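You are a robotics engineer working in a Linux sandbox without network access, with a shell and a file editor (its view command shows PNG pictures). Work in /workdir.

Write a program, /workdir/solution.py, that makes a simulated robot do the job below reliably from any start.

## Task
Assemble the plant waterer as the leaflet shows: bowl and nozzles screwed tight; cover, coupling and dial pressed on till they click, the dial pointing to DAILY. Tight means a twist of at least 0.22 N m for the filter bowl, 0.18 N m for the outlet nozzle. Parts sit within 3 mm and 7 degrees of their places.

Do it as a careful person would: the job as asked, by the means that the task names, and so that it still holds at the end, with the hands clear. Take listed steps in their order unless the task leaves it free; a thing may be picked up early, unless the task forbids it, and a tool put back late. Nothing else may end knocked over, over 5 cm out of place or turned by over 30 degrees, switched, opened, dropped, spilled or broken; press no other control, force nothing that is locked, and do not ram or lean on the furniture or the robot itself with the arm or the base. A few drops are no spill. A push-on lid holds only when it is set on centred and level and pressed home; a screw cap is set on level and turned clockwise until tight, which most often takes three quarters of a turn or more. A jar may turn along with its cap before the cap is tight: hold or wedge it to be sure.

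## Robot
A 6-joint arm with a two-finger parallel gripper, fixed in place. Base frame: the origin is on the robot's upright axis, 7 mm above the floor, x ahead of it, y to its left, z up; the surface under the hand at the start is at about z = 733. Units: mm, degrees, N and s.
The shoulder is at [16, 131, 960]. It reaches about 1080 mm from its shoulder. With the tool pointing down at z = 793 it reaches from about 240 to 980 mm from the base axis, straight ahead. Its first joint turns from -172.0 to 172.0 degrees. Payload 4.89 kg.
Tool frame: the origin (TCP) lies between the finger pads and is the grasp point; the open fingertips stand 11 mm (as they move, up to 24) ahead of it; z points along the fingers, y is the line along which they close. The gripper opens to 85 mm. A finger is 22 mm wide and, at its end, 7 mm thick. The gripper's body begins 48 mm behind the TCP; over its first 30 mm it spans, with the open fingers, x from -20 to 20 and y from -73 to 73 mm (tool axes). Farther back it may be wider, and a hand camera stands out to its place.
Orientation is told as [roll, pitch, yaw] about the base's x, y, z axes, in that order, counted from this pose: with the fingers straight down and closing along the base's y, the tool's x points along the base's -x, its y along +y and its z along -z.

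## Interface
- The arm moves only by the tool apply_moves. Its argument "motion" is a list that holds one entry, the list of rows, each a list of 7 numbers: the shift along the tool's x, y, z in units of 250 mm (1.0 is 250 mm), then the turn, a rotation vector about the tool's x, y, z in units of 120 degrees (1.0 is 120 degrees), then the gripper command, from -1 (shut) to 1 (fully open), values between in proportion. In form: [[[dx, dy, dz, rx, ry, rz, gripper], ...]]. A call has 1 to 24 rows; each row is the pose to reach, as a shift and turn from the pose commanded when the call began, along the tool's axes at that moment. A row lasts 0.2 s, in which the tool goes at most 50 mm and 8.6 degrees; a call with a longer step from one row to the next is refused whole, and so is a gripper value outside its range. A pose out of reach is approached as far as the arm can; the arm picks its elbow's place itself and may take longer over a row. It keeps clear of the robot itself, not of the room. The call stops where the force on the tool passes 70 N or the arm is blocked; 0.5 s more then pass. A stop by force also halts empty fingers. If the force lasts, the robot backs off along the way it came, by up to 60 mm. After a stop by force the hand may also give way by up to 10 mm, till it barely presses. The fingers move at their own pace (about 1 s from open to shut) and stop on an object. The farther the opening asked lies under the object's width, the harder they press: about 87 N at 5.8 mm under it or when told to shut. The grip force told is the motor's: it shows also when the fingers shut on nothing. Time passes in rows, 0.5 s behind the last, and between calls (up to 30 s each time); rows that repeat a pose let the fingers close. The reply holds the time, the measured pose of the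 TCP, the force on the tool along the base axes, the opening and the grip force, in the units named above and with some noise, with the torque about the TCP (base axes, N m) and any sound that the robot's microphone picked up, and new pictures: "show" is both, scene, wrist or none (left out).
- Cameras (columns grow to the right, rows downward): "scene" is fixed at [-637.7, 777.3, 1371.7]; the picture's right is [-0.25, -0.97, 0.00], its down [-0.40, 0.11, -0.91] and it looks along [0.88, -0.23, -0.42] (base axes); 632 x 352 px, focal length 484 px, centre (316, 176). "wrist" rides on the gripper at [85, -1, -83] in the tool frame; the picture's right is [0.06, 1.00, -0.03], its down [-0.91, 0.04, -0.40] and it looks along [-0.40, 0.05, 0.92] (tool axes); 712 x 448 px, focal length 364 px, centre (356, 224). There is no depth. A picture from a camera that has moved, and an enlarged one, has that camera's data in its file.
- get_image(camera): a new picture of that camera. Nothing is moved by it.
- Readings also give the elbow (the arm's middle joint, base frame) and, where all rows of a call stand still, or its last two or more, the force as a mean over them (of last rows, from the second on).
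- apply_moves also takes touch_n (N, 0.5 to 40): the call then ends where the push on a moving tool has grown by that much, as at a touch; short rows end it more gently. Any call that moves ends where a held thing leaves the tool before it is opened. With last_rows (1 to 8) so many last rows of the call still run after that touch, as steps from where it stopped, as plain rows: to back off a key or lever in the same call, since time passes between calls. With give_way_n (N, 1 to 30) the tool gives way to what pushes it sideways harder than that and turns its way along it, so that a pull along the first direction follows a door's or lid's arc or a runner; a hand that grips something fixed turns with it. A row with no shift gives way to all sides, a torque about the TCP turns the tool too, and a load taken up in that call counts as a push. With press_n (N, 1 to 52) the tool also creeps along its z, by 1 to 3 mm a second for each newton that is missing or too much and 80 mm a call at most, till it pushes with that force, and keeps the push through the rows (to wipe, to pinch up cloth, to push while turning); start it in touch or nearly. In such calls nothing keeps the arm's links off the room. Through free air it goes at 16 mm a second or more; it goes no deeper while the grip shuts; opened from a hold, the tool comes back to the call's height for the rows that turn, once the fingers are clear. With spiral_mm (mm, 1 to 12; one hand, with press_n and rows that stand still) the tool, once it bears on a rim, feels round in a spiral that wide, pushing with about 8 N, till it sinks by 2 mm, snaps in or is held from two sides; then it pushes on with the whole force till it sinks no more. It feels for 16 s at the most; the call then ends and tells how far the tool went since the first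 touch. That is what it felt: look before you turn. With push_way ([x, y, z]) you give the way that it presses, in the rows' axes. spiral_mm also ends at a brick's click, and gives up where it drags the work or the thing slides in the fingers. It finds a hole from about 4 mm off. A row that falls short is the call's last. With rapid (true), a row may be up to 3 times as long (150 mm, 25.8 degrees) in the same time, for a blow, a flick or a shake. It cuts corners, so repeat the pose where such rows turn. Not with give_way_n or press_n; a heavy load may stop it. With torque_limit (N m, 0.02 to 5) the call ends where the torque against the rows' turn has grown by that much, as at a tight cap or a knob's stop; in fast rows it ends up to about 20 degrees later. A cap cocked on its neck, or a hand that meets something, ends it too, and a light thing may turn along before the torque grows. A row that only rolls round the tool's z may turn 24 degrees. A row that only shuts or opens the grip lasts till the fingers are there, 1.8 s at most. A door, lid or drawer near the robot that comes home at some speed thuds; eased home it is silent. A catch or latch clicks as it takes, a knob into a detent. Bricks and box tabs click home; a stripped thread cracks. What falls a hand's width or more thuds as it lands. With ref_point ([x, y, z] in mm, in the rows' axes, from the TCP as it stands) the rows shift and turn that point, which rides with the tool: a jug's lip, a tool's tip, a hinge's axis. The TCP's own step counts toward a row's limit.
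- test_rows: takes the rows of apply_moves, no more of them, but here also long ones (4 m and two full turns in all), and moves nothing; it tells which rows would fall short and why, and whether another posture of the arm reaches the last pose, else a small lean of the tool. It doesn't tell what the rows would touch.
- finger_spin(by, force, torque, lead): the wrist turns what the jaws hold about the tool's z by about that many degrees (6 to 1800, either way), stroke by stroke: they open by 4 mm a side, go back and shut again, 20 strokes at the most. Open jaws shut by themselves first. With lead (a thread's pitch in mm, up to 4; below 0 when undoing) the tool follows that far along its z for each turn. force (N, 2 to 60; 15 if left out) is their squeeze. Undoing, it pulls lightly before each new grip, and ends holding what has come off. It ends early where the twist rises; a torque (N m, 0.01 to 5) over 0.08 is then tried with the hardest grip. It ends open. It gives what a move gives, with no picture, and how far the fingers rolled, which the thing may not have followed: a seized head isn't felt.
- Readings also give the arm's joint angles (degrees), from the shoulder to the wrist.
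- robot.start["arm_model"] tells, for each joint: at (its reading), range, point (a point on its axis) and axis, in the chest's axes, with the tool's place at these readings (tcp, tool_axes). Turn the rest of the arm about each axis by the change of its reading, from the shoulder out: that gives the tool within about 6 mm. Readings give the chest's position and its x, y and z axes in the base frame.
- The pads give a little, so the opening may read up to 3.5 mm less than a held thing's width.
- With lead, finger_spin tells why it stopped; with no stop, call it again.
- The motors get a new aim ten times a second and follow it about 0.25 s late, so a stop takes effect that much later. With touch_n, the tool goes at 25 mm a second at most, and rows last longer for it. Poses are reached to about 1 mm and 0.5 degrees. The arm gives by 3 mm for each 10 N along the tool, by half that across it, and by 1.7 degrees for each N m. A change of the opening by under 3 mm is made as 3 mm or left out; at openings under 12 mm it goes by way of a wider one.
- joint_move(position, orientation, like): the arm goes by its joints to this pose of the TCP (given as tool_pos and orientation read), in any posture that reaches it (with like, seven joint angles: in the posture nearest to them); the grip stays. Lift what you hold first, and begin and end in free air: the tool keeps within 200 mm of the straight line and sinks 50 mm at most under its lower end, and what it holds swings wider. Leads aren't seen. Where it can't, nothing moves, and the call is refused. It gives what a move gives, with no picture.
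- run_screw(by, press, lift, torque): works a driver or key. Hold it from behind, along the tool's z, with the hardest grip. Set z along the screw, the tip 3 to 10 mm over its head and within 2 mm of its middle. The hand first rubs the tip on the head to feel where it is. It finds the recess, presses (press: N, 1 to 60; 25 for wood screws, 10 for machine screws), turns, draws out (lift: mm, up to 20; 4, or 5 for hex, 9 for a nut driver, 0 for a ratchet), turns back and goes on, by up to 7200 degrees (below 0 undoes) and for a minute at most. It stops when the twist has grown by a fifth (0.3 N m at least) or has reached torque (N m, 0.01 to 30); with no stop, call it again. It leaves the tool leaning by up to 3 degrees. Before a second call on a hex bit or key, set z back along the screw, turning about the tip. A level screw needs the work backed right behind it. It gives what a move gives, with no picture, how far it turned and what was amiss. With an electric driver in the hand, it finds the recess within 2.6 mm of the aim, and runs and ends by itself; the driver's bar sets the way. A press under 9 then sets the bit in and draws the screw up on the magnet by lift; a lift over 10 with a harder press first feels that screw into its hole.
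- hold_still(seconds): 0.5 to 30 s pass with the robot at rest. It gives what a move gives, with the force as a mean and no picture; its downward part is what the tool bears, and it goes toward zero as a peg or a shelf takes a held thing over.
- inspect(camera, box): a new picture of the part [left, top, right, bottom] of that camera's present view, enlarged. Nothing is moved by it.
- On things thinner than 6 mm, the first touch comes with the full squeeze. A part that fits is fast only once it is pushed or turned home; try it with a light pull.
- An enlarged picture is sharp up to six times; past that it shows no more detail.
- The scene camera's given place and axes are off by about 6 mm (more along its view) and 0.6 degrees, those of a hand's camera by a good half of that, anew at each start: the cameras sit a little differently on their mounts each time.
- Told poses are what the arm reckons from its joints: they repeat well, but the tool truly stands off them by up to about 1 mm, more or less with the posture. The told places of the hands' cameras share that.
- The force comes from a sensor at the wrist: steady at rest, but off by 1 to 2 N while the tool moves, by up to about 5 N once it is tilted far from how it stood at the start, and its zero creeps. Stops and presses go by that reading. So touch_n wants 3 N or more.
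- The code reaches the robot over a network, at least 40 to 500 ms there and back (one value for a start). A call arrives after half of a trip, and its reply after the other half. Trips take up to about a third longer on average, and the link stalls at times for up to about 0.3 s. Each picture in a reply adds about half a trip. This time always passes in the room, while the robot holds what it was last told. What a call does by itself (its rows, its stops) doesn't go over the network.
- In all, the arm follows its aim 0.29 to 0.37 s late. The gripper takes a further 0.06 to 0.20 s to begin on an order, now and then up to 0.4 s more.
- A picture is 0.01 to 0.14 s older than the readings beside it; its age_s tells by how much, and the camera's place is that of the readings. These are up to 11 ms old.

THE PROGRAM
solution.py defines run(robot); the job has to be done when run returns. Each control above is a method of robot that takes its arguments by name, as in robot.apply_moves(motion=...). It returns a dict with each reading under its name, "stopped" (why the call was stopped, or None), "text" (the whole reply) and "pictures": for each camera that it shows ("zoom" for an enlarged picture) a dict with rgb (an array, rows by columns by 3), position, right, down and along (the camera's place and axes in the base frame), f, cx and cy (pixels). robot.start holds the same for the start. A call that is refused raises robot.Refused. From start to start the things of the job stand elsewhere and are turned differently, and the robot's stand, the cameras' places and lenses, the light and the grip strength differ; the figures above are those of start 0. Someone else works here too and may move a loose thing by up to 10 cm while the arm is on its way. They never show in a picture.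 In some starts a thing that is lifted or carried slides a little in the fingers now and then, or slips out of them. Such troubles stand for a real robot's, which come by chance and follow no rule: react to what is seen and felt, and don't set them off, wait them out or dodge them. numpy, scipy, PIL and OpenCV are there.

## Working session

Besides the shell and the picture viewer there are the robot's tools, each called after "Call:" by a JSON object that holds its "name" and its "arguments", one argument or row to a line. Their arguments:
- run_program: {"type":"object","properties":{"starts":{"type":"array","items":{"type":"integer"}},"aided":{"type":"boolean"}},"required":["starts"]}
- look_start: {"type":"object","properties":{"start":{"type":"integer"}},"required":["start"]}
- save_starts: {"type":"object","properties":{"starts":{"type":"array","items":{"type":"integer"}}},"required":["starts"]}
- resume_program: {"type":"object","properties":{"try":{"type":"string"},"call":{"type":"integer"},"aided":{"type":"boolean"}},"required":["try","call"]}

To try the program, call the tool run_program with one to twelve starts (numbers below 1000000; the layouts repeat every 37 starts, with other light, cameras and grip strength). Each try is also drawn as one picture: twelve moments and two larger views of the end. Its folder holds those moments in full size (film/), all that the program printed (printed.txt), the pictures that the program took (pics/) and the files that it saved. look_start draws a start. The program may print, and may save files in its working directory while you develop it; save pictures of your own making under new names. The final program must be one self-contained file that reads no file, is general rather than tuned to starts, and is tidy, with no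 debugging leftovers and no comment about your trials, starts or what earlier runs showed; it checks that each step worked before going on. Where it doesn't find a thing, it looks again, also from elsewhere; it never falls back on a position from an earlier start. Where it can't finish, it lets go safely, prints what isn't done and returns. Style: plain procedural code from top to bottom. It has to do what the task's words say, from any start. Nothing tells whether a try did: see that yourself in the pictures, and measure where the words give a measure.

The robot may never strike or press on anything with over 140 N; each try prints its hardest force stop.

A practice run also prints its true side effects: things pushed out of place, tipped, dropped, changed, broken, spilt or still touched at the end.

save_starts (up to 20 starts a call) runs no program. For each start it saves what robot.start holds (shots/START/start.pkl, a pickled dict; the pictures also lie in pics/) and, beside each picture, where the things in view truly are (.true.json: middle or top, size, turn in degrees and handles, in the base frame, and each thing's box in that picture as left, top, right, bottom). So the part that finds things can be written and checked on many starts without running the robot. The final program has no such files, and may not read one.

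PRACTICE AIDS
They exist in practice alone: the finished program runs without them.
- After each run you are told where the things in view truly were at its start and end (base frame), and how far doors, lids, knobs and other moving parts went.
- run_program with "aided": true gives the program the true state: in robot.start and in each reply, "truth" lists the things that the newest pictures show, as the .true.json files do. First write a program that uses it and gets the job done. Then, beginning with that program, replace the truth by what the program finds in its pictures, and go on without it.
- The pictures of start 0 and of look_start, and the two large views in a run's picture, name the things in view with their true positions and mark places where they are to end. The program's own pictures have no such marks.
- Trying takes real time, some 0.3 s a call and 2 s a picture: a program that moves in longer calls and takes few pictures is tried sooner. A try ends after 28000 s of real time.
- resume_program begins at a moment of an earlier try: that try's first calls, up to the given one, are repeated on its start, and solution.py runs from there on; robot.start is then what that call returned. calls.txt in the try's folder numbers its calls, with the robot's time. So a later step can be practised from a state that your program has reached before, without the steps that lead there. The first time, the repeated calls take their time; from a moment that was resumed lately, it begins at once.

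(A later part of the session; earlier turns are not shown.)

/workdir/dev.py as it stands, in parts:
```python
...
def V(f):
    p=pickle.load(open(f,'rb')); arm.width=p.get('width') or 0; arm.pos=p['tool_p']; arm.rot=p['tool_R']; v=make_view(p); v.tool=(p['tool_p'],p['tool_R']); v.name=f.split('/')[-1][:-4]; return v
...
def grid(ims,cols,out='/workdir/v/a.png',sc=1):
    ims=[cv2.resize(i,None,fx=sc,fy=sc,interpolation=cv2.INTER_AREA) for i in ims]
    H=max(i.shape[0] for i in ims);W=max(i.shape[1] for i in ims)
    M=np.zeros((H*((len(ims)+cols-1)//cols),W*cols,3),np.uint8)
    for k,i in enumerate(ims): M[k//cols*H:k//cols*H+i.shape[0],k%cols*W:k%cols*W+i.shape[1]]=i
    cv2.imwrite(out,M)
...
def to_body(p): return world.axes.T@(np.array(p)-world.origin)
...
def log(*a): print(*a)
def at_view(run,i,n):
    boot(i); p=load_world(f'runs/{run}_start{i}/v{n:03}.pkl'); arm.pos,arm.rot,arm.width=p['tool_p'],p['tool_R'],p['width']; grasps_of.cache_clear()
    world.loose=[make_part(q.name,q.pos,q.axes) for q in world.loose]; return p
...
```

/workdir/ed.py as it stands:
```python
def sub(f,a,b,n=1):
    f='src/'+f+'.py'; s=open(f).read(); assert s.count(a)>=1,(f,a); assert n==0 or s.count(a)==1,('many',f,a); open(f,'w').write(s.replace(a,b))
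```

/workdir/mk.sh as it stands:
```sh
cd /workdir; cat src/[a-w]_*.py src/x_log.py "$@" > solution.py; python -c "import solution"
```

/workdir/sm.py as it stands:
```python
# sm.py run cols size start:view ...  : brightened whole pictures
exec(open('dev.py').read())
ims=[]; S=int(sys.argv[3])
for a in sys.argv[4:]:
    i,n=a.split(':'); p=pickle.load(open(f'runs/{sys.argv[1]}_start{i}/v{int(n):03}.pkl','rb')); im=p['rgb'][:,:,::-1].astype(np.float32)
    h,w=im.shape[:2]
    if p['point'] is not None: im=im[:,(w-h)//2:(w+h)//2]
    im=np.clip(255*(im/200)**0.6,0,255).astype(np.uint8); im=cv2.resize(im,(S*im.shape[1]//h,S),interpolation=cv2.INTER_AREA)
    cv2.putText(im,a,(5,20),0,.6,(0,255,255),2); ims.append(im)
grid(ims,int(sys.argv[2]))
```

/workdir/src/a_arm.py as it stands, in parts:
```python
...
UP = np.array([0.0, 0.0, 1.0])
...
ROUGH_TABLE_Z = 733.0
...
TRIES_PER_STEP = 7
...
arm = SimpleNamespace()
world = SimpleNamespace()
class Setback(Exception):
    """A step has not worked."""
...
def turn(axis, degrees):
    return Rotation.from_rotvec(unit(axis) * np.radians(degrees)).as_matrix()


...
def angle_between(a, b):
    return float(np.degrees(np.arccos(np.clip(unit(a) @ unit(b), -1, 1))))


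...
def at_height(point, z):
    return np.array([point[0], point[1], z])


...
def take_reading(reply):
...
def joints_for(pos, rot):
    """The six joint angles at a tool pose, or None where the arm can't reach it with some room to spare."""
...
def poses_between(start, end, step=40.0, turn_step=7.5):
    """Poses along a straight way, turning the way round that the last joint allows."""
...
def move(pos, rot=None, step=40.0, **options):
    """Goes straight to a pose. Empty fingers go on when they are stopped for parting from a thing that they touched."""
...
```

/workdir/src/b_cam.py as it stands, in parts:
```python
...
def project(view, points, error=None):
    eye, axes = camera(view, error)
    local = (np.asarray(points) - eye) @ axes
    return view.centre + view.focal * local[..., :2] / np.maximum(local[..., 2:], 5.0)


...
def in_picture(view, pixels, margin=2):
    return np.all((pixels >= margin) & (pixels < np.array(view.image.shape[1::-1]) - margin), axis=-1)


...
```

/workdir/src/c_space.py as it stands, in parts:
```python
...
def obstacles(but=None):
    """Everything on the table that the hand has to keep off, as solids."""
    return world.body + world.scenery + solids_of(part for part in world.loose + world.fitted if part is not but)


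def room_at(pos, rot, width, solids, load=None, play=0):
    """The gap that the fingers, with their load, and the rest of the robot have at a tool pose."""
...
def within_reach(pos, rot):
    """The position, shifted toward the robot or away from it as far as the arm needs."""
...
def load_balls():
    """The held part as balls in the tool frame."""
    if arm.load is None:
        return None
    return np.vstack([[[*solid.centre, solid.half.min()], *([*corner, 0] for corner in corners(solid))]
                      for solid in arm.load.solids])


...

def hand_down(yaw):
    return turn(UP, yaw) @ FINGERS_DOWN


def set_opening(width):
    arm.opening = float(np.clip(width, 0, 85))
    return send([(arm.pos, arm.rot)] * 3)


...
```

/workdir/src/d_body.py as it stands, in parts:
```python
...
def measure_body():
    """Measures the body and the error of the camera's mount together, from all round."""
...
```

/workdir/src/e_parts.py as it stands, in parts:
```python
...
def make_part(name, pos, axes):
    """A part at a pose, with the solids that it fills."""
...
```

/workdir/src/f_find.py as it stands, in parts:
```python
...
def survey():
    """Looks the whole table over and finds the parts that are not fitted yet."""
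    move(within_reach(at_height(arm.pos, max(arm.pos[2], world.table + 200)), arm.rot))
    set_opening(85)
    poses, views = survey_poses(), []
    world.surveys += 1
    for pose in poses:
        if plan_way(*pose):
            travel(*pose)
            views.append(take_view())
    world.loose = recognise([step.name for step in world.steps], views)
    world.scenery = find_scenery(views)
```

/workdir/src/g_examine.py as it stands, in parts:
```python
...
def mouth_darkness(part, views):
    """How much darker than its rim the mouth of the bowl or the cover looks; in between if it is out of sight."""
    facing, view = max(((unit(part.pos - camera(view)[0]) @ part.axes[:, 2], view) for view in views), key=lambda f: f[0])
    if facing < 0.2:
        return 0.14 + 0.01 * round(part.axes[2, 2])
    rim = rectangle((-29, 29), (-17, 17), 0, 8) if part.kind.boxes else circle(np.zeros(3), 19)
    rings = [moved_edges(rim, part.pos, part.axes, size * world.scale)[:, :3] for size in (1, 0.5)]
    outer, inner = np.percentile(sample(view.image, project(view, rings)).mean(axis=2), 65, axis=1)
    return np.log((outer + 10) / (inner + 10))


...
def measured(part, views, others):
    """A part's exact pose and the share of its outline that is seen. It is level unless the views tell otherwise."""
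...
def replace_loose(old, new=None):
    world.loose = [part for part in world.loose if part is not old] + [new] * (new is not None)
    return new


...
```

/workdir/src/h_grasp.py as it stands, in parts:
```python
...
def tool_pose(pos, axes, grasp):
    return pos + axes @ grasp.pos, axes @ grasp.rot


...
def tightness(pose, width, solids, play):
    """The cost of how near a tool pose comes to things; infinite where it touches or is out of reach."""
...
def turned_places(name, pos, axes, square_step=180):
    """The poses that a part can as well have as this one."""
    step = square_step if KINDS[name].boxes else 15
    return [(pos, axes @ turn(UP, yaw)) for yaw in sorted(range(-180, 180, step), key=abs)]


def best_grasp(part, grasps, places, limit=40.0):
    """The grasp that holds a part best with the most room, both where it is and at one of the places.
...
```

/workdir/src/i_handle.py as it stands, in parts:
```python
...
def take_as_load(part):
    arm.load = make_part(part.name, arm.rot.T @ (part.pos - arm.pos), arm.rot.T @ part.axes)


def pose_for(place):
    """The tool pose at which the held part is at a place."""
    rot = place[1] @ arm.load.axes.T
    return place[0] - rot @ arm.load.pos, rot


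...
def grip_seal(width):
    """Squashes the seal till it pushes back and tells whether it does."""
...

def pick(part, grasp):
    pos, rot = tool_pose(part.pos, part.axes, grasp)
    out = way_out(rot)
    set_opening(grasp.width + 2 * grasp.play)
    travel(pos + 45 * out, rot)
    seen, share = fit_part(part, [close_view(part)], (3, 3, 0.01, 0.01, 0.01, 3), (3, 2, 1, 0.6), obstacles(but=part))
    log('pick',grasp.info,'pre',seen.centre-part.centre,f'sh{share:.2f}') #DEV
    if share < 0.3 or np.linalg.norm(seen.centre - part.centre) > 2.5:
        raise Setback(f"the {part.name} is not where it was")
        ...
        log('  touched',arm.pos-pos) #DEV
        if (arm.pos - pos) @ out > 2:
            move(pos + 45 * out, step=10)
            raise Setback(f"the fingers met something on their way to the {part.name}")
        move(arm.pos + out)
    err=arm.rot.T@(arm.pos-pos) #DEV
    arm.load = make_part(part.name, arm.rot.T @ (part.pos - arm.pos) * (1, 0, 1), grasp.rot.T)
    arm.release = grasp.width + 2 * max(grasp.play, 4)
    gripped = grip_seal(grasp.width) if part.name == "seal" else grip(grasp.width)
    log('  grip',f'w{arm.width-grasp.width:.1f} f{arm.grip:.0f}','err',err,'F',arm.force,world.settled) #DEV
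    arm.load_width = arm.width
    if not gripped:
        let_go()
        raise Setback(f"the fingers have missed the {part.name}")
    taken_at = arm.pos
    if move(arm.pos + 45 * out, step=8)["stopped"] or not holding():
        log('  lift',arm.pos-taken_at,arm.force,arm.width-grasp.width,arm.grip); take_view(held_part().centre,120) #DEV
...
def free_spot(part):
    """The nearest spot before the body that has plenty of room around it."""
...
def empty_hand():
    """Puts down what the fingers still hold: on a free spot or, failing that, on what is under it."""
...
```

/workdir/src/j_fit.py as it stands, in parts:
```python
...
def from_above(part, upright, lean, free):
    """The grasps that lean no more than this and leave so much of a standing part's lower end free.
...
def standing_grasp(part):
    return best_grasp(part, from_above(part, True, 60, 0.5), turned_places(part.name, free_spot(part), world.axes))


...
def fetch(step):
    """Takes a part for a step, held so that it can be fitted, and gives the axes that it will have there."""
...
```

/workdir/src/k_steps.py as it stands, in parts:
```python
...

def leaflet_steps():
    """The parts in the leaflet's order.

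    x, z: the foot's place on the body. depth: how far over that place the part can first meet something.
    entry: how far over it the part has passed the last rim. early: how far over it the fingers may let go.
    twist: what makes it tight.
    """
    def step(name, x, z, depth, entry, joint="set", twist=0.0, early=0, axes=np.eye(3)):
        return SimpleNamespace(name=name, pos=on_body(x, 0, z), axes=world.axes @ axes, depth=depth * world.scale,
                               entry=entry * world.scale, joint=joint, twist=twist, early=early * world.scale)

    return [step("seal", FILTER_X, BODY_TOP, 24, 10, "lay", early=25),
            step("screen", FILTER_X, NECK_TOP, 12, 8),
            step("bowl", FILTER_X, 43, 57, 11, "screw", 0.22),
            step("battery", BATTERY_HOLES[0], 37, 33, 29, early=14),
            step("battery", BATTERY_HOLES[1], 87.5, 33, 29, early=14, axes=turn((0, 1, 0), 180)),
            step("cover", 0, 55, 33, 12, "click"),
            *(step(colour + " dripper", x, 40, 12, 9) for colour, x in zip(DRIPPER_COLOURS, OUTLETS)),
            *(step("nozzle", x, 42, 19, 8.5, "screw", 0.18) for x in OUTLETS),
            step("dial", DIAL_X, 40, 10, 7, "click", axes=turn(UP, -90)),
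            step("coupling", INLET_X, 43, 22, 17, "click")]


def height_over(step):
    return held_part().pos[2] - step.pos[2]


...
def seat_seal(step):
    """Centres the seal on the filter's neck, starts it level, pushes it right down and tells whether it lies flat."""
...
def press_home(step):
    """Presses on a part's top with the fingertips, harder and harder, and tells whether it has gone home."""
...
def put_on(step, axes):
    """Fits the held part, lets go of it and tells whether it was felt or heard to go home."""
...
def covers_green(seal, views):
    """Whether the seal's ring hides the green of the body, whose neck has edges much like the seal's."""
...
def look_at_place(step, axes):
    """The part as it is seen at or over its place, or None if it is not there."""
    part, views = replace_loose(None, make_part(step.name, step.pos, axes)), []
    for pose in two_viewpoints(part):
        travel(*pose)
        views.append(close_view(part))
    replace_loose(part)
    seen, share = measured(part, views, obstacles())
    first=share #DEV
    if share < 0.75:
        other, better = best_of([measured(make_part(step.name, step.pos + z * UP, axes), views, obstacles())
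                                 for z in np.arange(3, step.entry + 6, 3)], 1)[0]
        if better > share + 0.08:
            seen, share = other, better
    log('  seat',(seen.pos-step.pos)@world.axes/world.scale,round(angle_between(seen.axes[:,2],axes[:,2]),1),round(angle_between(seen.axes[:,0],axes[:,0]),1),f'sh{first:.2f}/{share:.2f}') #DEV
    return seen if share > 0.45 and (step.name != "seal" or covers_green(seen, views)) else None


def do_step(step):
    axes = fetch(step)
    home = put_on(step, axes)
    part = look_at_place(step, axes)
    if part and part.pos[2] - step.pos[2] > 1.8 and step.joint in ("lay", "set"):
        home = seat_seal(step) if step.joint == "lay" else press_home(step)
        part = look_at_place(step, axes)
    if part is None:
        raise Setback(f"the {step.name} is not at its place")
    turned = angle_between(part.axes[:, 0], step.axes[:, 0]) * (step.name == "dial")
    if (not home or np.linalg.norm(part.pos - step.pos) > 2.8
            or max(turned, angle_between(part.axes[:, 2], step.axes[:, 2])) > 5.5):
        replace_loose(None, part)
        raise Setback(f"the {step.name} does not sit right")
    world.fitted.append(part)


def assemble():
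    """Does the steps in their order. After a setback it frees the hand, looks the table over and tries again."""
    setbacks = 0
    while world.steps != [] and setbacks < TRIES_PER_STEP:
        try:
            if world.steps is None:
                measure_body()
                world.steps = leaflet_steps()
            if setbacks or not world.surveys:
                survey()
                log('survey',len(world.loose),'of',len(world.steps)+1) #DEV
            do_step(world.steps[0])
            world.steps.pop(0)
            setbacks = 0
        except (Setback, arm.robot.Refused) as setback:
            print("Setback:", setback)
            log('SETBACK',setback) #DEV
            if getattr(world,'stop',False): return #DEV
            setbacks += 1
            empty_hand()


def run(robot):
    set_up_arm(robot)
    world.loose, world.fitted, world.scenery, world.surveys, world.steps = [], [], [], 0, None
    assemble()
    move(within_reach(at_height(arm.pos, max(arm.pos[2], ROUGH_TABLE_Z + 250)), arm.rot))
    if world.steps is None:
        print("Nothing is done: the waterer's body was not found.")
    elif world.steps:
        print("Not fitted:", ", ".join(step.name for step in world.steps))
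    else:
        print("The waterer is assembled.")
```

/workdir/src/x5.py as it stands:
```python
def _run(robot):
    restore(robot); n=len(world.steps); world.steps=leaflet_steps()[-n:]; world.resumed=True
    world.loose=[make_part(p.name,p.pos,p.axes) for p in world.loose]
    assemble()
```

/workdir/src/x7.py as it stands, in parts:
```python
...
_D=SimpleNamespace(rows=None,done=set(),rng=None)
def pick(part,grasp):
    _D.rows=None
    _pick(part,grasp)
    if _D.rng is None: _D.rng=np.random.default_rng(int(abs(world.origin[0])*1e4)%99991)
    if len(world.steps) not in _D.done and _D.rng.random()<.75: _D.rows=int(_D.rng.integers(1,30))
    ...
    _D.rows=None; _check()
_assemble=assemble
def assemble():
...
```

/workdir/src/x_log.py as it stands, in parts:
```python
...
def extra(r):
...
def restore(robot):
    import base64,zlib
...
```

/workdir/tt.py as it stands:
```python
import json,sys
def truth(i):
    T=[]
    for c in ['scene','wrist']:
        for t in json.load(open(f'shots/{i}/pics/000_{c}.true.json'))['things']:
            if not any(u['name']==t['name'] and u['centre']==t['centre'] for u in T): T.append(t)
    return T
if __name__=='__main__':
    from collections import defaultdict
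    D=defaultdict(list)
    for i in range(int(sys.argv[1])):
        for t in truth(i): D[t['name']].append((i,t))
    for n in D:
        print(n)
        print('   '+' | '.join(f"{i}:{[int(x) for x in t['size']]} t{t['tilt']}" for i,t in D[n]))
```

```bash
cd /workdir && python - <<'E'
from ed import sub
sub('g_examine','''    if facing < 0.2:
        return 0.14 + 0.01 * round(part.axes[2, 2])
''','''    if facing < 0.12:
        return (0.19 if part.kind.boxes else 0.47) + 0.01 * round(part.axes[2, 2])
''')
s=open('src/k_steps.py').read()
a=s[s.index('def do_step(step):'):s.index('def run(robot):')]
sub('k_steps',a,'''def sits_right(part, step):
    turned = angle_between(part.axes[:, 0], step.axes[:, 0]) * (step.name == "dial")
    return np.linalg.norm(part.pos - step.pos) < 2.8 and max(turned, angle_between(part.axes[:, 2], step.axes[:, 2])) < 5.5


def tick_off(step, part):
    part.step = step
    world.fitted.append(part)
    world.steps = [other for other in world.steps if other is not step]


def do_step(step):
    axes = fetch(step)
    home = put_on(step, axes)
    part = look_at_place(step, axes)
    if part and part.pos[2] - step.pos[2] > 1.8 and step.joint in LOOSE_JOINTS:
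        home = seat_seal(step) if step.joint == "lay" else press_home(step)
        part = look_at_place(step, axes)
    if part is None:
        raise Setback(f"the {step.name} is not at its place")
    if not (home and sits_right(part, step)):
        replace_loose(None, part)
        if step.joint == "screw":
            unscrew(part)
        raise Setback(f"the {step.name} does not sit right")
    tick_off(step, part)


def check_body():
    """Looks at the place of the step in hand and at the parts that a knock may have taken off the body again."""
    caps = [part for part in world.fitted if part.step.joint not in LOOSE_JOINTS]
    bare = [part.step for part in world.fitted if all(np.linalg.norm((cap.pos - part.pos)[:2]) > 20 for cap in caps)]
    world.fitted = [part for part in world.fitted if all(part.step is not step for step in bare)]
    world.steps = bare + world.steps
    for step in world.steps[:len(bare) + 1]:
        part = look_at_place(step, step.axes)
        if part and step.joint in LOOSE_JOINTS and sits_right(part, step):
            tick_off(step, part)
        else:
            replace_loose(None, part)


def assemble():
    """Does the steps in their order. After a setback it frees the hand, looks everything over and tries again."""
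    setbacks = 0
    while world.steps != [] and setbacks < TRIES_PER_STEP:
        try:
            if world.steps is None:
                measure_body()
                world.steps = leaflet_steps()
            if setbacks and world.surveys:
                empty_hand()
                rise()
                check_body()
            if setbacks or not world.surveys:
                survey()
                log('survey',len(world.loose),'of',len(world.steps)+1) #DEV
            do_step(world.steps[0])
            setbacks = 0
        except (Setback, arm.robot.Refused) as setback:
            print("Setback:", setback)
            log('SETBACK',setback) #DEV
            setbacks += 1


''')
sub('k_steps','''    assemble()
    move(within_reach(at_height(arm.pos, max(arm.pos[2], ROUGH_TABLE_Z + 250)), arm.rot))
''','''    assemble()
    empty_hand()
    rise()
''')
sub('f_find','''    move(within_reach(at_height(arm.pos, max(arm.pos[2], world.table + 200)), arm.rot))
    set_opening(85)
''','''    set_opening(85)
''')
sub('c_space','''def hand_down(yaw):''','''def rise():
    move(within_reach(at_height(arm.pos, max(arm.pos[2], ROUGH_TABLE_Z + 220)), arm.rot))


def hand_down(yaw):''')
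sub('k_steps','''            if setbacks or not world.surveys:
                survey()''','''            if setbacks or not world.surveys:
                rise()
                survey()''')
sub('k_steps','''def leaflet_steps():''','''LOOSE_JOINTS = ("lay", "set")


def leaflet_steps():''')
E
cat > /tmp/e.py <<'E'
exec(open('dev.py').read())
R={}
for i in range(12):
    at_view('021',i,30); vs=[V(f'runs/021_start{i}/v{k:03}.pkl') for k in range(5,19)]; vs=[v for v in vs if v.focal>500]
    for k,st in enumerate(leaflet_steps()):
        if st.joint!='set': continue
        part=make_part(st.name,st.pos,st.axes); ok=[v for v in vs if in_picture(v,project(v,np.array([part.pos,2*part.centre-part.pos])),30).all()]
        if len(ok)<2: continue
        p,sh=measured(part,ok[-2:],obstacles()); R.setdefault(st.name.split()[-1],[]).append((round(sh,2),bool(sits_right(p,st))))
for k,v in R.items(): print('absent',k,len(v),sorted(v)[::-1][:5])
R={}
for f in glob.glob('runs/02[245]_start*/log.txt'):
    for l in open(f):
        m=re.search(r'examine (.*) m0',l)
        if m: name=m[1].split()[-1]
        m=re.search(r'seat .*/(\d\.\d+)',l)
        if m: R.setdefault(name,[]).append(float(m[1]))
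for k,v in R.items(): print('there',k,len(v),sorted(v)[:5])
E
python /tmp/e.py
```

```text
absent screen 12 [(0.41, False), (0.39, True), (0.37, True), (0.36, True), (0.35, True)]
absent battery 24 [(0.48, True), (0.41, True), (0.41, True), (0.41, True), (0.41, True)]
absent dripper 29 [(0.57, True), (0.51, True), (0.5, True), (0.5, True), (0.5, True)]
there seal 18 [0.18, 0.19, 0.21, 0.23, 0.29]
there screen 13 [0.86, 0.87, 0.89, 0.9, 0.91]
there bowl 12 [0.64, 0.7, 0.71, 0.72, 0.72]
there battery 24 [0.85, 0.91, 0.91, 0.91, 0.92]
there cover 10 [0.87, 0.89, 0.91, 0.94, 0.98]
there dripper 45 [0.74, 0.78, 0.81, 0.81, 0.81]
there nozzle 44 [0.8, 0.8, 0.82, 0.82, 0.83]
there dial 11 [0.86, 0.86, 0.87, 0.88, 0.89]
there coupling 11 [0.66, 0.69, 0.72, 0.76, 0.76]
```

```bash
cd /workdir && python - <<'E'
from ed import sub
s=open('src/k_steps.py').read()
a=s[s.index('def sits_right(part, step):'):s.index('def assemble():')]
sub('k_steps',a,'''def sits_right(part, step):
    turned = angle_between(part.axes[:, 0], step.axes[:, 0]) * (step.name == "dial")
    tilted = angle_between(part.axes[:, 2], step.axes[:, 2])
    return np.linalg.norm(part.pos - step.pos) < 2.8 and max(turned, tilted) < 5.5


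def tick_off(step, axes, home):
    """Counts a step as done if its part has gone home and is seen to sit right. Gives the part as it is seen."""
    part = look_at_place(step, axes)
    if part and part.pos[2] - step.pos[2] > 1.8 and step.joint in LOOSE_JOINTS:
        home = seat_seal(step) if step.joint == "lay" else press_home(step)
        part = look_at_place(step, axes)
    step.done = bool(part and home and sits_right(part, step))
    if step.done:
        part.step = step
        world.fitted.append(part)
    else:
        replace_loose(None, part)
    return part


def unscrew(part):
    """Takes a cap that sits wrong off its thread."""
    plan = best_grasp(part, from_above(part, True, 0, part.kind.free * world.scale), [(part.pos, part.axes)])
    if plan:
        pick(part, plan[0], threaded=True)


def do_step(step):
    axes = fetch(step)
    part = tick_off(step, axes, put_on(step, axes))
    if part is None:
        raise Setback(f"the {step.name} is not at its place")
    if not step.done:
        if step.joint == "screw":
            unscrew(part)
        raise Setback(f"the {step.name} does not sit right")


def check_body():
    """Looks at the place of the step in hand and at the parts that a knock may have taken off the body again."""
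    step = steps_left()[0]
    tick_off(step, step.axes, step.joint in LOOSE_JOINTS)
    caps = [part for part in world.fitted if part.step.joint not in LOOSE_JOINTS]
    for part in [part for part in world.fitted if part.step.joint == "set" and part.step is not step]:
        if all(np.linalg.norm((cap.pos - part.pos)[:2]) > 20 for cap in caps):
            world.fitted = [other for other in world.fitted if other is not part]
            part.step.done = False
            tick_off(part.step, part.step.axes, True)


''')
sub('k_steps','''    while world.steps != [] and setbacks < TRIES_PER_STEP:
        try:
            if world.steps is None:''','''    while (not world.steps or steps_left()) and setbacks < TRIES_PER_STEP:
        try:
            if not world.steps:''')
sub('k_steps','''            do_step(world.steps[0])
''','''            do_step(steps_left()[0])
''')
sub('k_steps',"len(world.steps)+1)","len(steps_left())+1)")
sub('k_steps','''[], [], [], 0, None''','''[], [], [], 0, []''')
sub('k_steps','''    if world.steps is None:
        print("Nothing is done: the waterer's body was not found.")
    elif world.steps:
        print("Not fitted:", ", ".join(step.name for step in world.steps))''','''    if not world.steps:
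        print("Nothing is done: the waterer's body was not found.")
    elif steps_left():
        print("Not fitted:", ", ".join(step.name for step in steps_left()))''')
sub('k_steps','''entry=entry * world.scale, joint=joint, twist=twist, early=early * world.scale)''','''entry=entry * world.scale, early=early * world.scale, joint=joint, twist=twist, done=False)''')
sub('k_steps','''def height_over(step):''','''def steps_left():
    return [step for step in world.steps if not step.done]


def height_over(step):''')
sub('k_steps','''    return seen if share > 0.45 and (step.name != "seal" or covers_green(seen, views)) else None''','''    enough = 0.65 if step.joint == "set" else 0.48
    return seen if share > enough and (step.name != "seal" or covers_green(seen, views)) else None''')
sub('f_find','for step in world.steps]','for step in steps_left()]')
sub('i_handle','def pick(part, grasp):','def pick(part, grasp, threaded=False):')
sub('i_handle','''    gripped = grip_seal(''','''    if threaded:
        reply=take_reading(arm.robot.finger_spin(by=-1200, force=40, lead=-2)); log('NOTE unscrew',reply['stopped'],extra(reply),arm.pos-pos,arm.width) #DEV
    gripped = grip_seal(''')
s=open('src/x7.py').read()
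s=s[:s.index('_assemble=assemble')].replace('len(world.steps)','len(steps_left())')+'''_assemble,_recognise=assemble,recognise
def recognise(names,views): return _recognise(names+getattr(world,'skipped',[]),views)
def print(*a,**k):
    import builtins
    if k: builtins.print(*a,**k)
def assemble():
    _assemble()
    while steps_left():
        s=steps_left()[0]; s.done=True; world.skipped=getattr(world,'skipped',[])+[s.name]; log('NOTE FAILED',s.name)
        empty_hand(); _assemble()
    import builtins; builtins.print('practice drops',len(_D.done),'steps given up',getattr(world,'skipped',[]))
_screw=screw_tight
def screw_tight(step):
    ok=_screw(step)
    if not hasattr(step,'spoilt') and _D.rng.random()<.2: step.spoilt=1; log('NOTE cap called wrong'); return False
    return ok
'''
open('src/x7.py','w').write(s)
open('src/x5.py','w').write('''def _run(robot):
    restore(robot); world.loose=[make_part(p.name,p.pos,p.axes) for p in world.loose]
    assemble(); empty_hand(); rise(); print([s.name for s in steps_left()])
''')
E
cat > st.sh <<'E'
# st.sh run : drops and setbacks, short
for d in runs/$1_start*; do echo "-- ${d#*start}"; grep -E "NOTE|SETBACK|END" $d/log.txt | grep -v "(made)" | sed -E 's/c[0-9]+ / /; s/SETBACK (the )?//; s/NOTE //; s/ +/ /g; s/drop (.*) at .*/v\1/; s/ dripper//; s/arm was stopped on its way: stopped in row/STOP/; s/fingers met something on their way to the/MET/; s/is not where it was/MOVED/' | cut -c1-${2:-60} | tr '\n' ';'; echo; done
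E
sh mk.sh src/x7.py
```

```text
(no output)
```

Call:
{"name": "run_program", "arguments": {
  "starts": [0,1,3,4,10]
}}

```text
start 0: the program ran to its end; ended at 5963 s after 2572 calls; force stops 0; side effects: none; picture: runs/026_start0/film.png
truly, at the start (base frame, mm): filter seal middle [412.0, 618.0, 754.0], turned -49.0 degrees; filter screen middle [948.0, 225.0, 758.0], turned 31.0 degrees; timer battery middle [293.0, 435.0, 758.0], turned 11.0 degrees; timer battery middle [347.0, 700.0, 764.0], turned -49.0 degrees; blue dripper middle [508.0, 395.0, 743.0], turned -148.0 degrees; red dripper middle [548.0, 693.0, 743.0], turned 65.0 degrees; yellow dripper middle [633.0, 476.0, 743.0], turned -7.0 degrees; white dripper middle [517.0, 778.0, 743.0], turned -15.0 degrees; filter bowl middle [886.0, 282.0, 754.0], turned -28.0 degrees; battery cover middle [788.0, 350.0, 751.0], turned -53.0 degrees; timer dial middle [842.0, 54.0, 742.0], turned 101.0 degrees; hose coupling middle [188.0, 722.0, 748.0], turned 5.0 degrees; outlet nozzle middle [649.0, 542.0, 746.0], turned -61.0 degrees; outlet nozzle middle [917.0, 119.0, 746.0], turned 136.0 degrees; outlet nozzle middle [696.0, 419.0, 746.0], turned -58.0 degrees; outlet nozzle middle [520.0, 269.0, 746.0], turned 114.0 degrees
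truly, at the end (base frame, mm): filter seal middle [490.0, 497.0, 773.0], turned -130.0 degrees; timer battery middle [822.0, 527.0, 740.0], turned -146.0 degrees; red dripper middle [606.0, 473.0, 740.0], turned 1.0 degrees; filter bowl middle [489.0, 497.0, 808.0], turned -8.0 degrees; battery cover middle [541.0, 445.0, 806.0], turned 135.0 degrees; timer dial middle [581.0, 405.0, 781.0], turned -45.0 degrees; hose coupling middle [448.0, 539.0, 800.0], turned 4.0 degrees; outlet nozzle middle [652.0, 333.0, 792.0], turned 76.0 degrees; outlet nozzle middle [724.0, 261.0, 792.0], turned -45.0 degrees; outlet nozzle middle [617.0, 369.0, 792.0], turned -99.0 degrees; outlet nozzle middle [688.0, 297.0, 792.0], turned -70.0 degrees; parts block middle [360.0, 633.0, 746.0], turned -49.0 degrees; leaflet middle [825.0, 675.0, 863.0], turned -46.0 degrees
practice drops 11 steps given up ['battery', 'red dripper']

start 1: the program ran to its end; ended at 11501 s after 4659 calls; force stops 0; side effects: none; picture: runs/026_start1/film.png
truly, at the start (base frame, mm): filter seal middle [157.0, 675.0, 759.0], turned 91.0 degrees; filter screen middle [559.0, 285.0, 762.0], turned 140.0 degrees; timer battery middle [167.0, 830.0, 763.0], turned 154.0 degrees; timer battery middle [130.0, 771.0, 768.0], turned -62.0 degrees; blue dripper middle [266.0, 445.0, 749.0], turned 98.0 degrees; red dripper middle [122.0, 490.0, 749.0], turned 75.0 degrees; yellow dripper middle [84.0, 528.0, 749.0], turned -137.0 degrees; white dripper middle [262.0, 751.0, 749.0], turned 74.0 degrees; filter bowl middle [185.0, 537.0, 759.0], turned -16.0 degrees; battery cover middle [461.0, 259.0, 756.0], turned -168.0 degrees; timer dial middle [580.0, 135.0, 747.0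], turned -42.0 degrees; hose coupling middle [424.0, 621.0, 753.0], turned -162.0 degrees; outlet nozzle middle [376.0, 752.0, 751.0], turned -93.0 degrees; outlet nozzle middle [700.0, 391.0, 751.0], turned -9.0 degrees; outlet nozzle middle [540.0, 568.0, 751.0], turned 113.0 degrees; outlet nozzle middle [772.0, 327.0, 751.0], turned 34.0 degrees
truly, at the end (base frame, mm): filter seal middle [266.0, 591.0, 777.0], turned -177.0 degrees; timer battery middle [312.0, 554.0, 799.0], turned -51.0 degrees; timer battery middle [330.0, 537.0, 799.0], turned 81.0 degrees; yellow dripper middle [183.0, 578.0, 746.0], turned -147.0 degrees; filter bowl middle [266.0, 591.0, 812.0], turned -40.0 degrees; battery cover middle [356.0, 321.0, 756.0], turned 137.0 degrees; timer dial middle [363.0, 510.0, 785.0], turned -40.0 degrees; hose coupling middle [222.0, 627.0, 803.0], turned -8.0 degrees; outlet nozzle middle [401.0, 479.0, 796.0], turned 82.0 degrees; outlet nozzle middle [477.0, 415.0, 796.0], turned -56.0 degrees; outlet nozzle middle [439.0, 447.0, 796.0], turned -124.0 degrees; outlet nozzle middle [515.0, 384.0, 796.0], turned 167.0 degrees; parts block middle [117.0, 707.0, 751.0], turned -72.0 degrees
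practice drops 12 steps given up ['battery', 'cover', 'yellow dripper']

start 3: the program crashed; ended at 2727 s after 1137 calls; force stops 0; side effects: none; picture: runs/026_start3/film.png
truly, at the start (base frame, mm): filter seal middle [384.0, 751.0, 759.0], turned 139.0 degrees; filter screen middle [528.0, 273.0, 762.0], turned -164.0 degrees; timer battery middle [329.0, 509.0, 762.0], turned -130.0 degrees; timer battery middle [306.0, 817.0, 768.0], turned 100.0 degrees; blue dripper middle [543.0, 880.0, 748.0], turned 136.0 degrees; red dripper middle [513.0, 790.0, 748.0], turned -24.0 degrees; yellow dripper middle [494.0, 401.0, 748.0], turned 14.0 degrees; white dripper middle [528.0, 666.0, 748.0], turned -119.0 degrees; filter bowl middle [673.0, 175.0, 758.0], turned -85.0 degrees; battery cover middle [624.0, 609.0, 756.0], turned -120.0 degrees; timer dial middle [893.0, 161.0, 747.0], turned -38.0 degrees; hose coupling middle [217.0, 649.0, 752.0], turned -106.0 degrees; outlet nozzle middle [684.0, 577.0, 751.0], turned -106.0 degrees; outlet nozzle middle [630.0, 849.0, 751.0], turned 45.0 degrees; outlet nozzle middle [729.0, 477.0, 751.0], turned -40.0 degrees; outlet nozzle middle [840.0, 195.0, 751.0], turned 111.0 degrees
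truly, at the end (base frame, mm): filter seal middle [478.0, 573.0, 777.0], turned 48.0 degrees; filter bowl middle [477.0, 574.0, 811.0], turned -165.0 degrees; battery cover middle [530.0, 526.0, 809.0], turned 138.0 degrees; timer dial middle [893.0, 161.0, 747.0], turned -38.0 degrees; hose coupling middle [217.0, 649.0, 752.0], turned -106.0 degrees; outlet nozzle middle [717.0, 359.0, 796.0], turned 56.0 degrees; outlet nozzle middle [644.0, 424.0, 796.0], turned 130.0 degrees; outlet nozzle middle [680.0, 391.0, 796.0], turned -93.0 degrees; outlet nozzle middle [607.0, 457.0, 796.0], turned 16.0 degrees; leaflet middle [874.0, 681.0, 875.0], turned -47.0 degrees; plastic plant pot middle [1127.0, 423.0, 802.0], turned 4.0 degrees
Traceback (most recent call last):
  File "solution.py", line 1918, in run
    t=time.time(); _run(_Proxy(robot)); log('END wall',round(time.time()-t),'cpu',round(time.process_time()))
                   ~~~~^^^^^^^^^^^^^^^
  File "solution.py", line 1882, in run
    assemble()
    ~~~~~~~~^^
  File "solution.py", line 1952, in assemble
    _assemble()
    ~~~~~~~~~^^
  File "solution.py", line 1871, in assemble
    do_step(steps_left()[0])
    ~~~~~~~^^^^^^^^^^^^^^^^^
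  File "solution.py", line 1839, in do_step
    unscrew(part)
    ~~~~~~~^^^^^^
  File "solution.py", line 1829, in unscrew
    pick(part, plan[0], threaded=True)
    ~~~~^^^^^^^^^^^^^^^^^^^^^^^^^^^^^^
TypeError: pick() got an unexpected keyword argument 'threaded'

start 4: the program crashed; ended at 5362 s after 2251 calls; force stops 0; side effects: none; picture: runs/026_start4/film.png
truly, at the start (base frame, mm): filter seal middle [358.0, 712.0, 763.0], turned -41.0 degrees; filter screen middle [857.0, 30.0, 767.0], turned 162.0 degrees; timer battery middle [241.0, 650.0, 767.0], turned 33.0 degrees; timer battery middle [303.0, 795.0, 772.0], turned -131.0 degrees; blue dripper middle [143.0, 640.0, 753.0], turned 89.0 degrees; red dripper middle [317.0, 510.0, 753.0], turned 84.0 degrees; yellow dripper middle [379.0, 413.0, 753.0], turned -19.0 degrees; white dripper middle [224.0, 682.0, 753.0], turned -99.0 degrees; filter bowl middle [408.0, 78.0, 763.0], turned 38.0 degrees; battery cover middle [668.0, 409.0, 761.0], turned -178.0 degrees; timer dial middle [742.0, 421.0, 752.0], turned -59.0 degrees; hose coupling middle [616.0, 487.0, 757.0], turned -100.0 degrees; outlet nozzle middle [559.0, 582.0, 755.0], turned 10.0 degrees; outlet nozzle middle [484.0, 543.0, 755.0], turned -128.0 degrees; outlet nozzle middle [511.0, 156.0, 755.0], turned 79.0 degrees; outlet nozzle middle [827.0, 199.0, 755.0], turned 51.0 degrees
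truly, at the end (base frame, mm): 
Traceback (most recent call last):
  File "solution.py", line 1918, in run
    t=time.time(); _run(_Proxy(robot)); log('END wall',round(time.time()-t),'cpu',round(time.process_time()))
                   ~~~~^^^^^^^^^^^^^^^
  File "solution.py", line 1882, in run
    assemble()
    ~~~~~~~~^^
  File "solution.py", line 1955, in assemble
    empty_hand(); _assemble()
                  ~~~~~~~~~^^
  File "solution.py", line 1871, in assemble
    do_step(steps_left()[0])
    ~~~~~~~^^^^^^^^^^^^^^^^^
  File "solution.py", line 1839, in do_step
    unscrew(part)
    ~~~~~~~^^^^^^
  File "solution.py", line 1829, in unscrew
    pick(part, plan[0], threaded=True)
    ~~~~^^^^^^^^^^^^^^^^^^^^^^^^^^^^^^
TypeError: pick() got an unexpected keyword argument 'threaded'

start 10: the program ran to its end; ended at 5631 s after 2359 calls; force stops 0; side effects: none; picture: runs/026_start10/film.png
truly, at the start (base frame, mm): filter seal middle [299.0, 713.0, 750.0], turned -40.0 degrees; filter screen middle [792.0, 364.0, 753.0], turned 40.0 degrees; timer battery middle [199.0, 461.0, 754.0], turned -109.0 degrees; timer battery middle [226.0, 780.0, 759.0], turned -40.0 degrees; blue dripper middle [457.0, 592.0, 740.0], turned 109.0 degrees; red dripper middle [242.0, 576.0, 740.0], turned -153.0 degrees; yellow dripper middle [391.0, 318.0, 740.0], turned -137.0 degrees; white dripper middle [294.0, 848.0, 740.0], turned -20.0 degrees; filter bowl middle [794.0, 134.0, 750.0], turned -121.0 degrees; battery cover middle [636.0, -66.0, 747.0], turned -154.0 degrees; hose coupling middle [631.0, 440.0, 744.0], turned -110.0 degrees; outlet nozzle middle [512.0, 190.0, 742.0], turned 160.0 degrees; outlet nozzle middle [922.0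, 326.0, 742.0], turned 111.0 degrees; outlet nozzle middle [564.0, 496.0, 742.0], turned 172.0 degrees; outlet nozzle middle [570.0, 151.0, 742.0], turned -3.0 degrees; parts block middle [248.0, 719.0, 742.0], turned -40.0 degrees
truly, at the end (base frame, mm): white dripper middle [628.0, 613.0, 737.0], turned 73.0 degrees; filter bowl middle [414.0, 494.0, 802.0], turned 74.0 degrees; battery cover middle [463.0, 444.0, 799.0], turned 135.0 degrees; timer dial middle [501.0, 406.0, 776.0], turned -46.0 degrees; hose coupling middle [375.0, 533.0, 793.0], turned -65.0 degrees; outlet nozzle middle [637.0, 269.0, 786.0], turned 13.0 degrees; outlet nozzle middle [535.0, 372.0, 786.0], turned 162.0 degrees; outlet nozzle middle [569.0, 337.0, 786.0], turned -135.0 degrees; outlet nozzle middle [603.0, 303.0, 786.0], turned 20.0 degrees; parts block middle [248.0, 719.0, 742.0], turned -40.0 degrees; leaflet middle [758.0, 659.0, 871.0], turned -40.0 degrees
practice drops 10 steps given up ['seal', 'white dripper']
```

```bash
cd /workdir && sed -i 's/^def pick(part,grasp):/def pick(part,grasp,threaded=False):/; s/    _pick(part,grasp)/    _pick(part,grasp,threaded)/' src/x7.py && sh st.sh 026 48
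```

```text
-- 0
47 vscreen;90 vbowl;123 vbattery;145 STOP 5: the held thing left the tool; the co;176 vbattery;224 cover MOVED;267 fingers can't get at the battery;290 fingers can't get at the battery;313 fingers can't get at the battery;336 fingers can't get at the battery;359 fingers can't get at the battery;359 FAILED battery;364 vcover;406 vred;429 fingers can't get at the red;452 fingers can't get at the red;475 fingers can't get at the red;498 fingers can't get at the red;521 fingers can't get at the red;544 fingers can't get at the red;544 FAILED red;549 vyellow;588 vwhite;665 vnozzle;718 vnozzle;743 no free way to the next pose;785 vcoupling;817 END wall 5229 cpu 1519;
-- 1
37 vseal;60 seal did not come along;95 vbowl;134 vbattery;165 vbattery;195 battery MOVED;228 cover MOVED;254 vcover;275 battery is not to be seen;292 battery is not to be seen;341 cover could not be turned the right way up;392 cover could not be turned the right way up;415 battery is not to be seen;415 FAILED battery;445 cover could not be turned the right way up;494 cover could not be turned the right way up;543 cover could not be turned the right way up;592 cover could not be turned the right way up;641 cover could not be turned the right way up;690 cover could not be turned the right way up;739 cover could not be turned the right way up;739 FAILED cover;744 vblue;789 vyellow;862 yellow could not be turned the right way up;935 yellow could not be turned the right way up;1008 yellow could not be turned the right way up;1031 no free way to the next pose;1104 yellow could not be turned the right way up;1177 yellow could not be turned the right way up;1177 FAILED yellow;1182 vwhite;1240 vnozzle;1298 vnozzle;1333 vdial;1366 vcoupling;1400 END wall 7802 cpu 1041;
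-- 10
37 vseal;54 seal is not to be seen;71 seal is not to be seen;88 seal is not to be seen;105 seal is not to be seen;122 seal is not to be seen;139 seal is not to be seen;139 FAILED seal;153 bowl MOVED;177 vbowl;202 bowl did not come along;227 bowl did not come along;275 vbattery;317 vblue;363 vyellow;398 vwhite;445 fingers can't get at the white;472 fingers can't get at the white;499 fingers can't get at the white;526 fingers can't get at the white;553 fingers can't get at the white;580 fingers can't get at the white;580 FAILED white;585 vnozzle;613 STOP 21: the held thing left the tool; the c;650 vnozzle;691 vnozzle;724 vnozzle;780 END wall 4634 cpu 1237;
-- 3
37 vseal;93 vbattery;133 vblue;197 vnozzle;242 vnozzle;285 vnozzle;328 cap called wrong;
-- 4
47 vscreen;78 no free way to the next pose;103 no free way to the next pose;103 vbowl;127 no free way to the next pose;152 no free way to the next pose;177 no free way to the next pose;202 no free way to the next pose;227 no free way to the next pose;227 FAILED bowl;233 vbattery;290 vblue;335 vred;385 vwhite;452 vnozzle;483 blue MOVED;508 blue is not to be seen;537 blue MOVED;566 blue MOVED;591 blue is not to be seen;620 blue MOVED;620 FAILED blue;634 vnozzle;679 vnozzle;715 cap called wrong;
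```

```bash
cd /workdir && cat > ex.sh <<'E'
# ex.sh run start a,b [pattern]
echo "-- $2"; awk -v r=$3 'BEGIN{split(r,a,",")}{n=$1+0} n>a[1]&&n<=a[2]' runs/$1_start$2/log.txt | grep -E "${4:-examine|pick|touched|down|SETB|lift|mouth|seat}" | sed -E 's/c[0-9]+ / /; s/ play.*roll/ r/; s/ pre .*//; s/examine //; s/SETBACK the//; s/  */ /g; s/ dripper//' | cut -c1-${5:-70}
E
sh ex.sh 026 0 176,267; sh ex.sh 026 0 407,429; sh ex.sh 026 1 254,336; sh ex.sh 026 1 805,842; sh ex.sh 026 10 400,445 "examine|pick|down"
```

```text
-- 0
178 seat [0.5 0.4 1.1] 0.0 0.0 sh0.37/0.37
180 seat [-0.0 0.2 1.2] 0.0 0.0 sh0.92/0.92
199 battery m0.73 sh0.83 [0.3 -1.2 0.1] z 0.1 tilt 90
203 nozzle m0.68 sh0.92 [0.0 -1.3 0.5] z 0.5 tilt 90
204 pick lean105 hold20 low2.7 r0
205 down [0.4 -0.2 0.5]
209 battery m0.73 sh0.84 [-0.1 -0.3 0.8] z 0.9 tilt 90
213 nozzle m0.68 sh0.88 [0.7 -1.1 0.5] z 0.5 tilt 90
214 pick lean135 hold17 low9.1 r0
215 down [0.1 0.1 0.4]
219 battery m0.73 sh0.79 [0.2 -0.1 -0.1] z 0.8 tilt 90
223 mouth [20.0 11.5 4.4 4.3]
223 cover m0.86 sh0.97 [0.6 -1.0 -0.5] z -0.5 tilt 0
224 pick lean0 hold24 low3.6 r0
224 cover is not where it was
226 seat [0.2 -0.0 0.7] 0.0 0.0 sh0.45/0.45
228 seat [0.0 0.4 0.6] 0.0 0.0 sh0.92/0.92
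247 battery m0.71 sh0.79 [0.1 -1.7 1.1] z 1.1 tilt 90
251 mouth [20.0 10.5 4.7 3.8]
251 cover m0.89 sh0.95 [0.1 -1.0 -0.3] z -0.3 tilt 0
252 pick lean0 hold24 low3.6 r-0
253 down [0.0 0.1 0.0]
257 battery m0.75 sh0.85 [0.4 0.3 -1.5] z -0.3 tilt 90
261 yellow m0.78 sh0.92 [0.3 -0.8 0.7] z 0.7 tilt 0
262 pick lean10 hold8 low8.8 r0
263 down [0.0 -0.3 0.7]
267 battery m0.76 sh0.83 [-0.1 0.2 -0.0] z -0.4 tilt 90
267 fingers can't get at the battery
-- 0
408 seat [0.0 -0.1 -0.1] 0.0 0.0 sh0.61/0.61
410 seat [-0.4 -0.0 0.3] 0.0 0.1 sh0.93/0.93
429 red m0.64 sh0.94 [1.0 -0.8 0.3] z 0.3 tilt 90
429 fingers can't get at the red
-- 1
256 seat [-0.4 -1.8 -1.5] 5.9 3.5 sh0.48/0.48
258 seat [0.8 -0.3 6.8] 0.0 0.0 sh0.00/0.45
260 seat [0.0 0.4 5.0] 0.0 0.0 sh0.00/0.55
275 battery is not to be seen
277 seat [-0.0 0.7 0.8] 0.0 0.0 sh0.90/0.90
292 battery is not to be seen
294 seat [0.1 0.2 0.4] 0.0 0.0 sh0.93/0.93
296 seat [-0.2 0.6 0.9] 0.0 0.0 sh0.90/0.90
315 mouth [20.0 1.3 2.4 48.4]
315 cover m0.98 sh0.97 [0.5 -0.1 -0.2] z -0.2 tilt 90
316 pick lean90 hold22 low4.4 r0
317 down [0.2 -0.0 0.5]
321 mouth [36.4 20.0 4.9 2.3]
321 cover m0.96 sh0.98 [-0.2 0.4 -1.1] z -0.6 tilt 90
322 pick lean90 hold22 low4.4 r0
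323 down [0.1 0.0 1.2]
327 mouth [42.4 20.0 5.1 3.1]
327 cover m0.96 sh0.99 [-0.3 0.1 -1.4] z -0.2 tilt 90
328 pick lean90 hold22 low4.4 r0
329 down [0.6 0.5 1.0]
333 mouth [39.5 20.0 4.5 3.1]
333 cover m0.96 sh0.96 [-0.3 -0.1 -1.2] z -0.2 tilt 90
334 pick lean90 hold22 low4.4 r0
335 down [-0.6 0.2 0.5]
-- 1
816 yellow m0.76 sh0.93 [0.6 -0.3 -0.2] z -0.2 tilt 90
820 white m0.79 sh0.88 [0.9 0.3 0.1] z 0.1 tilt 0
821 pick lean10 hold8 low8.5 r0
822 down [0.1 0.1 0.4]
826 yellow m0.75 sh0.92 [-0.1 -0.3 0.2] z 0.0 tilt 90
830 white m0.77 sh0.90 [-0.1 0.0 -0.2] z 0.2 tilt 0
831 pick lean10 hold8 low8.5 r0
832 down [0.5 0.9 0.2]
836 yellow m0.77 sh0.95 [0.0 0.1 -0.2] z -0.1 tilt 90
840 white m0.78 sh0.92 [-0.2 -0.4 -0.4] z -0.2 tilt 0
841 pick lean10 hold8 low8.5 r0
842 down [-0.3 1.0 -0.2]
-- 10
425 white m0.68 sh0.95 [-0.7 0.1 0.2] z 0.2 tilt 90
429 nozzle m0.68 sh0.91 [-0.5 0.3 0.3] z 0.3 tilt 90
430 pick lean90 hold20 low-0.8 r0
431 down [-0.7 0.7 0.3]
435 white m0.72 sh0.92 [0.1 0.2 -0.1] z 0.1 tilt 90
439 coupling m0.61 sh0.80 [-0.2 0.4 0.4] z 0.4 tilt 90
440 pick lean45 hold15 low5.3 r0
441 down [-0.6 -0.1 0.4]
445 white m0.70 sh0.94 [0.0 -0.2 0.5] z 0.6 tilt 90
```

```bash
cd /workdir && cat > /tmp/e.py <<'E'
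exec(open('dev.py').read())
p=at_view('026',1,328); part=[q for q in world.loose if q.name=='cover'][0]; sol=obstacles(but=part); spot=free_spot(part)
print(to_body(part.centre),to_body(spot),to_body(arm.root),world.axes.T@part.axes[:,2],part.axes[2])
for g in from_above(part,True,60,.5):
    a=min(tightness(tool_pose(part.pos,part.axes@turn(UP,y),g),g.width,sol,2) for y in (0,180))
    if a<99: print(g.lean,round(g.width),round(a,1),[round(tightness(tool_pose(*pl,g),g.width,sol,4),1) for pl in turned_places('cover',spot,world.axes)],end='; ')
print()
for n in (78,103,127):
    p=at_view('026',4,n); print(n,to_body(arm.pos),joints_for(arm.pos,arm.rot),p['load'] is not None,[to_body(q.centre).round() for q in world.loose if q.name=='bowl'])
E
python /tmp/e.py | cut -c1-400; sh ex.sh 026 4 72,127 "examine|pick|down|SETB"; sh ex.sh 026 4 452,483; python sm.py 026 5 170 0:199 0:429 1:816 10:425 4:456 4:454 10:39 10:38
```

```text
[ 169.78 -149.98   17.34] [ 170. -150.    0.] [ 147.61 -585.61  221.16] [-0.05 -1.    0.  ] [ 0. -1.  0.]
60 58 0.0 [inf, inf]; 60 58 0.0 [inf, inf]; 60 58 0.0 [inf, inf]; 60 58 0.0 [inf, inf]; 60 58 0.0 [inf, inf]; 60 58 0.0 [inf, inf]; 60 58 0.0 [inf, inf]; 60 58 0.0 [inf, inf]; 60 58 0.0 [inf, inf]; 60 58 0.0 [inf, inf]; 60 58 0.0 [inf, inf]; 60 58 0.0 [inf, inf]; 60 58 0.0 [inf, inf]; 60 58 0.0 [inf, inf]; 60 58 0.0 [inf, inf]; 60 58 0.0 [inf, inf]; 60 58 0.0 [inf, inf]; 60 58 0.0 [inf, inf]; 60 5
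78 [ 259.73 -264.4    77.69] [  1.8   13.64 126.26 114.75 106.92 147.51] False [array([ 260., -258.,   20.])]
103 [ 412.43 -156.76   77.89] [ -3.32  31.19  98.98 106.7  109.24 142.81] False [array([ 413., -150.,   20.])]
127 [ 418.86 -179.27   77.59] [ -5.46  29.75 101.59 107.95 109.51 142.32] False [array([ 419., -174.,   20.])]
-- 4
77 bowl m0.86 sh0.83 [1.0 -0.9 0.4] z 0.4 tilt 90
78 pick lean60 hold24 low5.0 r0
78 SETBACK no free way to the next pose
79 down [0.4 -0.6 0.3]
102 bowl m0.86 sh0.80 [0.2 -0.9 -0.1] z 0.2 tilt 90
103 pick lean60 hold24 low5.0 r-0
103 SETBACK no free way to the next pose
126 bowl m0.82 sh0.77 [0.6 -1.2 0.0] z 0.0 tilt 90
127 pick lean60 hold24 low5.0 r-0
127 SETBACK no free way to the next pose
-- 4
454 seat [0.3 0.0 5.6] 0.0 0.0 sh0.78/0.78
456 seat [-0.1 -0.2 0.3] 0.0 0.1 sh0.90/0.90
458 seat [-1.9 -1.3 13.6] 7.9 0.3 sh0.00/0.61
460 seat [0.5 -0.4 0.3] 0.0 0.1 sh0.93/0.93
462 seat [-0.0 -0.5 0.6] 0.0 0.0 sh0.87/0.87
464 seat [-0.0 -0.3 0.2] 0.0 0.1 sh0.86/0.86
483 blue is not where it was
```

View /workdir/v/a.png

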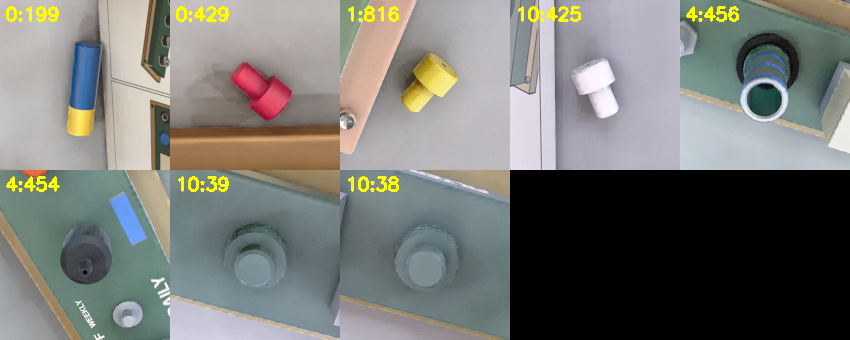

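```bash
cd /workdir && grep "NOTE drop seal" runs/026_start10/log.txt; cat > /tmp/e.py <<'E'
exec(open('dev.py').read())
p=at_view('026',4,103); part=[q for q in world.loose if q.name=='bowl'][0]; g,place=standing_grasp(part)
pos,rot=tool_pose(part.pos,part.axes,g); arm.pos,arm.rot=pos,rot; take_as_load(part); arm.pos=pos+45*UP; replace_loose(part); arm.width=g.width
e=pose_for(place); e=(e[0]+30*UP,e[1]); print(joints_for(arm.pos,arm.rot),joints_for(*e),to_body(e[0]))
for z in (0,45,110):
    print(z,''.join('J' if joints_for(*q) is None else '.' if min(room_at(*q,arm.width,obstacles(),load_balls()))>9 else 'c' for q in poses_between((arm.pos+z*UP,arm.rot),(e[0]+z*UP,e[1]),14)))
arm.load=None
at_view('026',10,55); ims=[]
for n in (48,49):
    v=V(f'runs/026_start10/v{n:03}.pkl'); ims.append(np.clip(255*(v.image[:,:,::-1]/220)**.7,0,255).astype(np.uint8))
grid(ims,2,sc=.85)
E
python /tmp/e.py
```

```text
37c93 NOTE drop seal at [-124  18  88]
[ -3.28  31.28  98.86 106.68 109.25 142.79] [-35.19  33.36 113.92 106.94  40.99  41.63] [ 419.15 -159.15   56.02]
0 ...........ccc.
45 ...........cccc
110 ...........cccc
```

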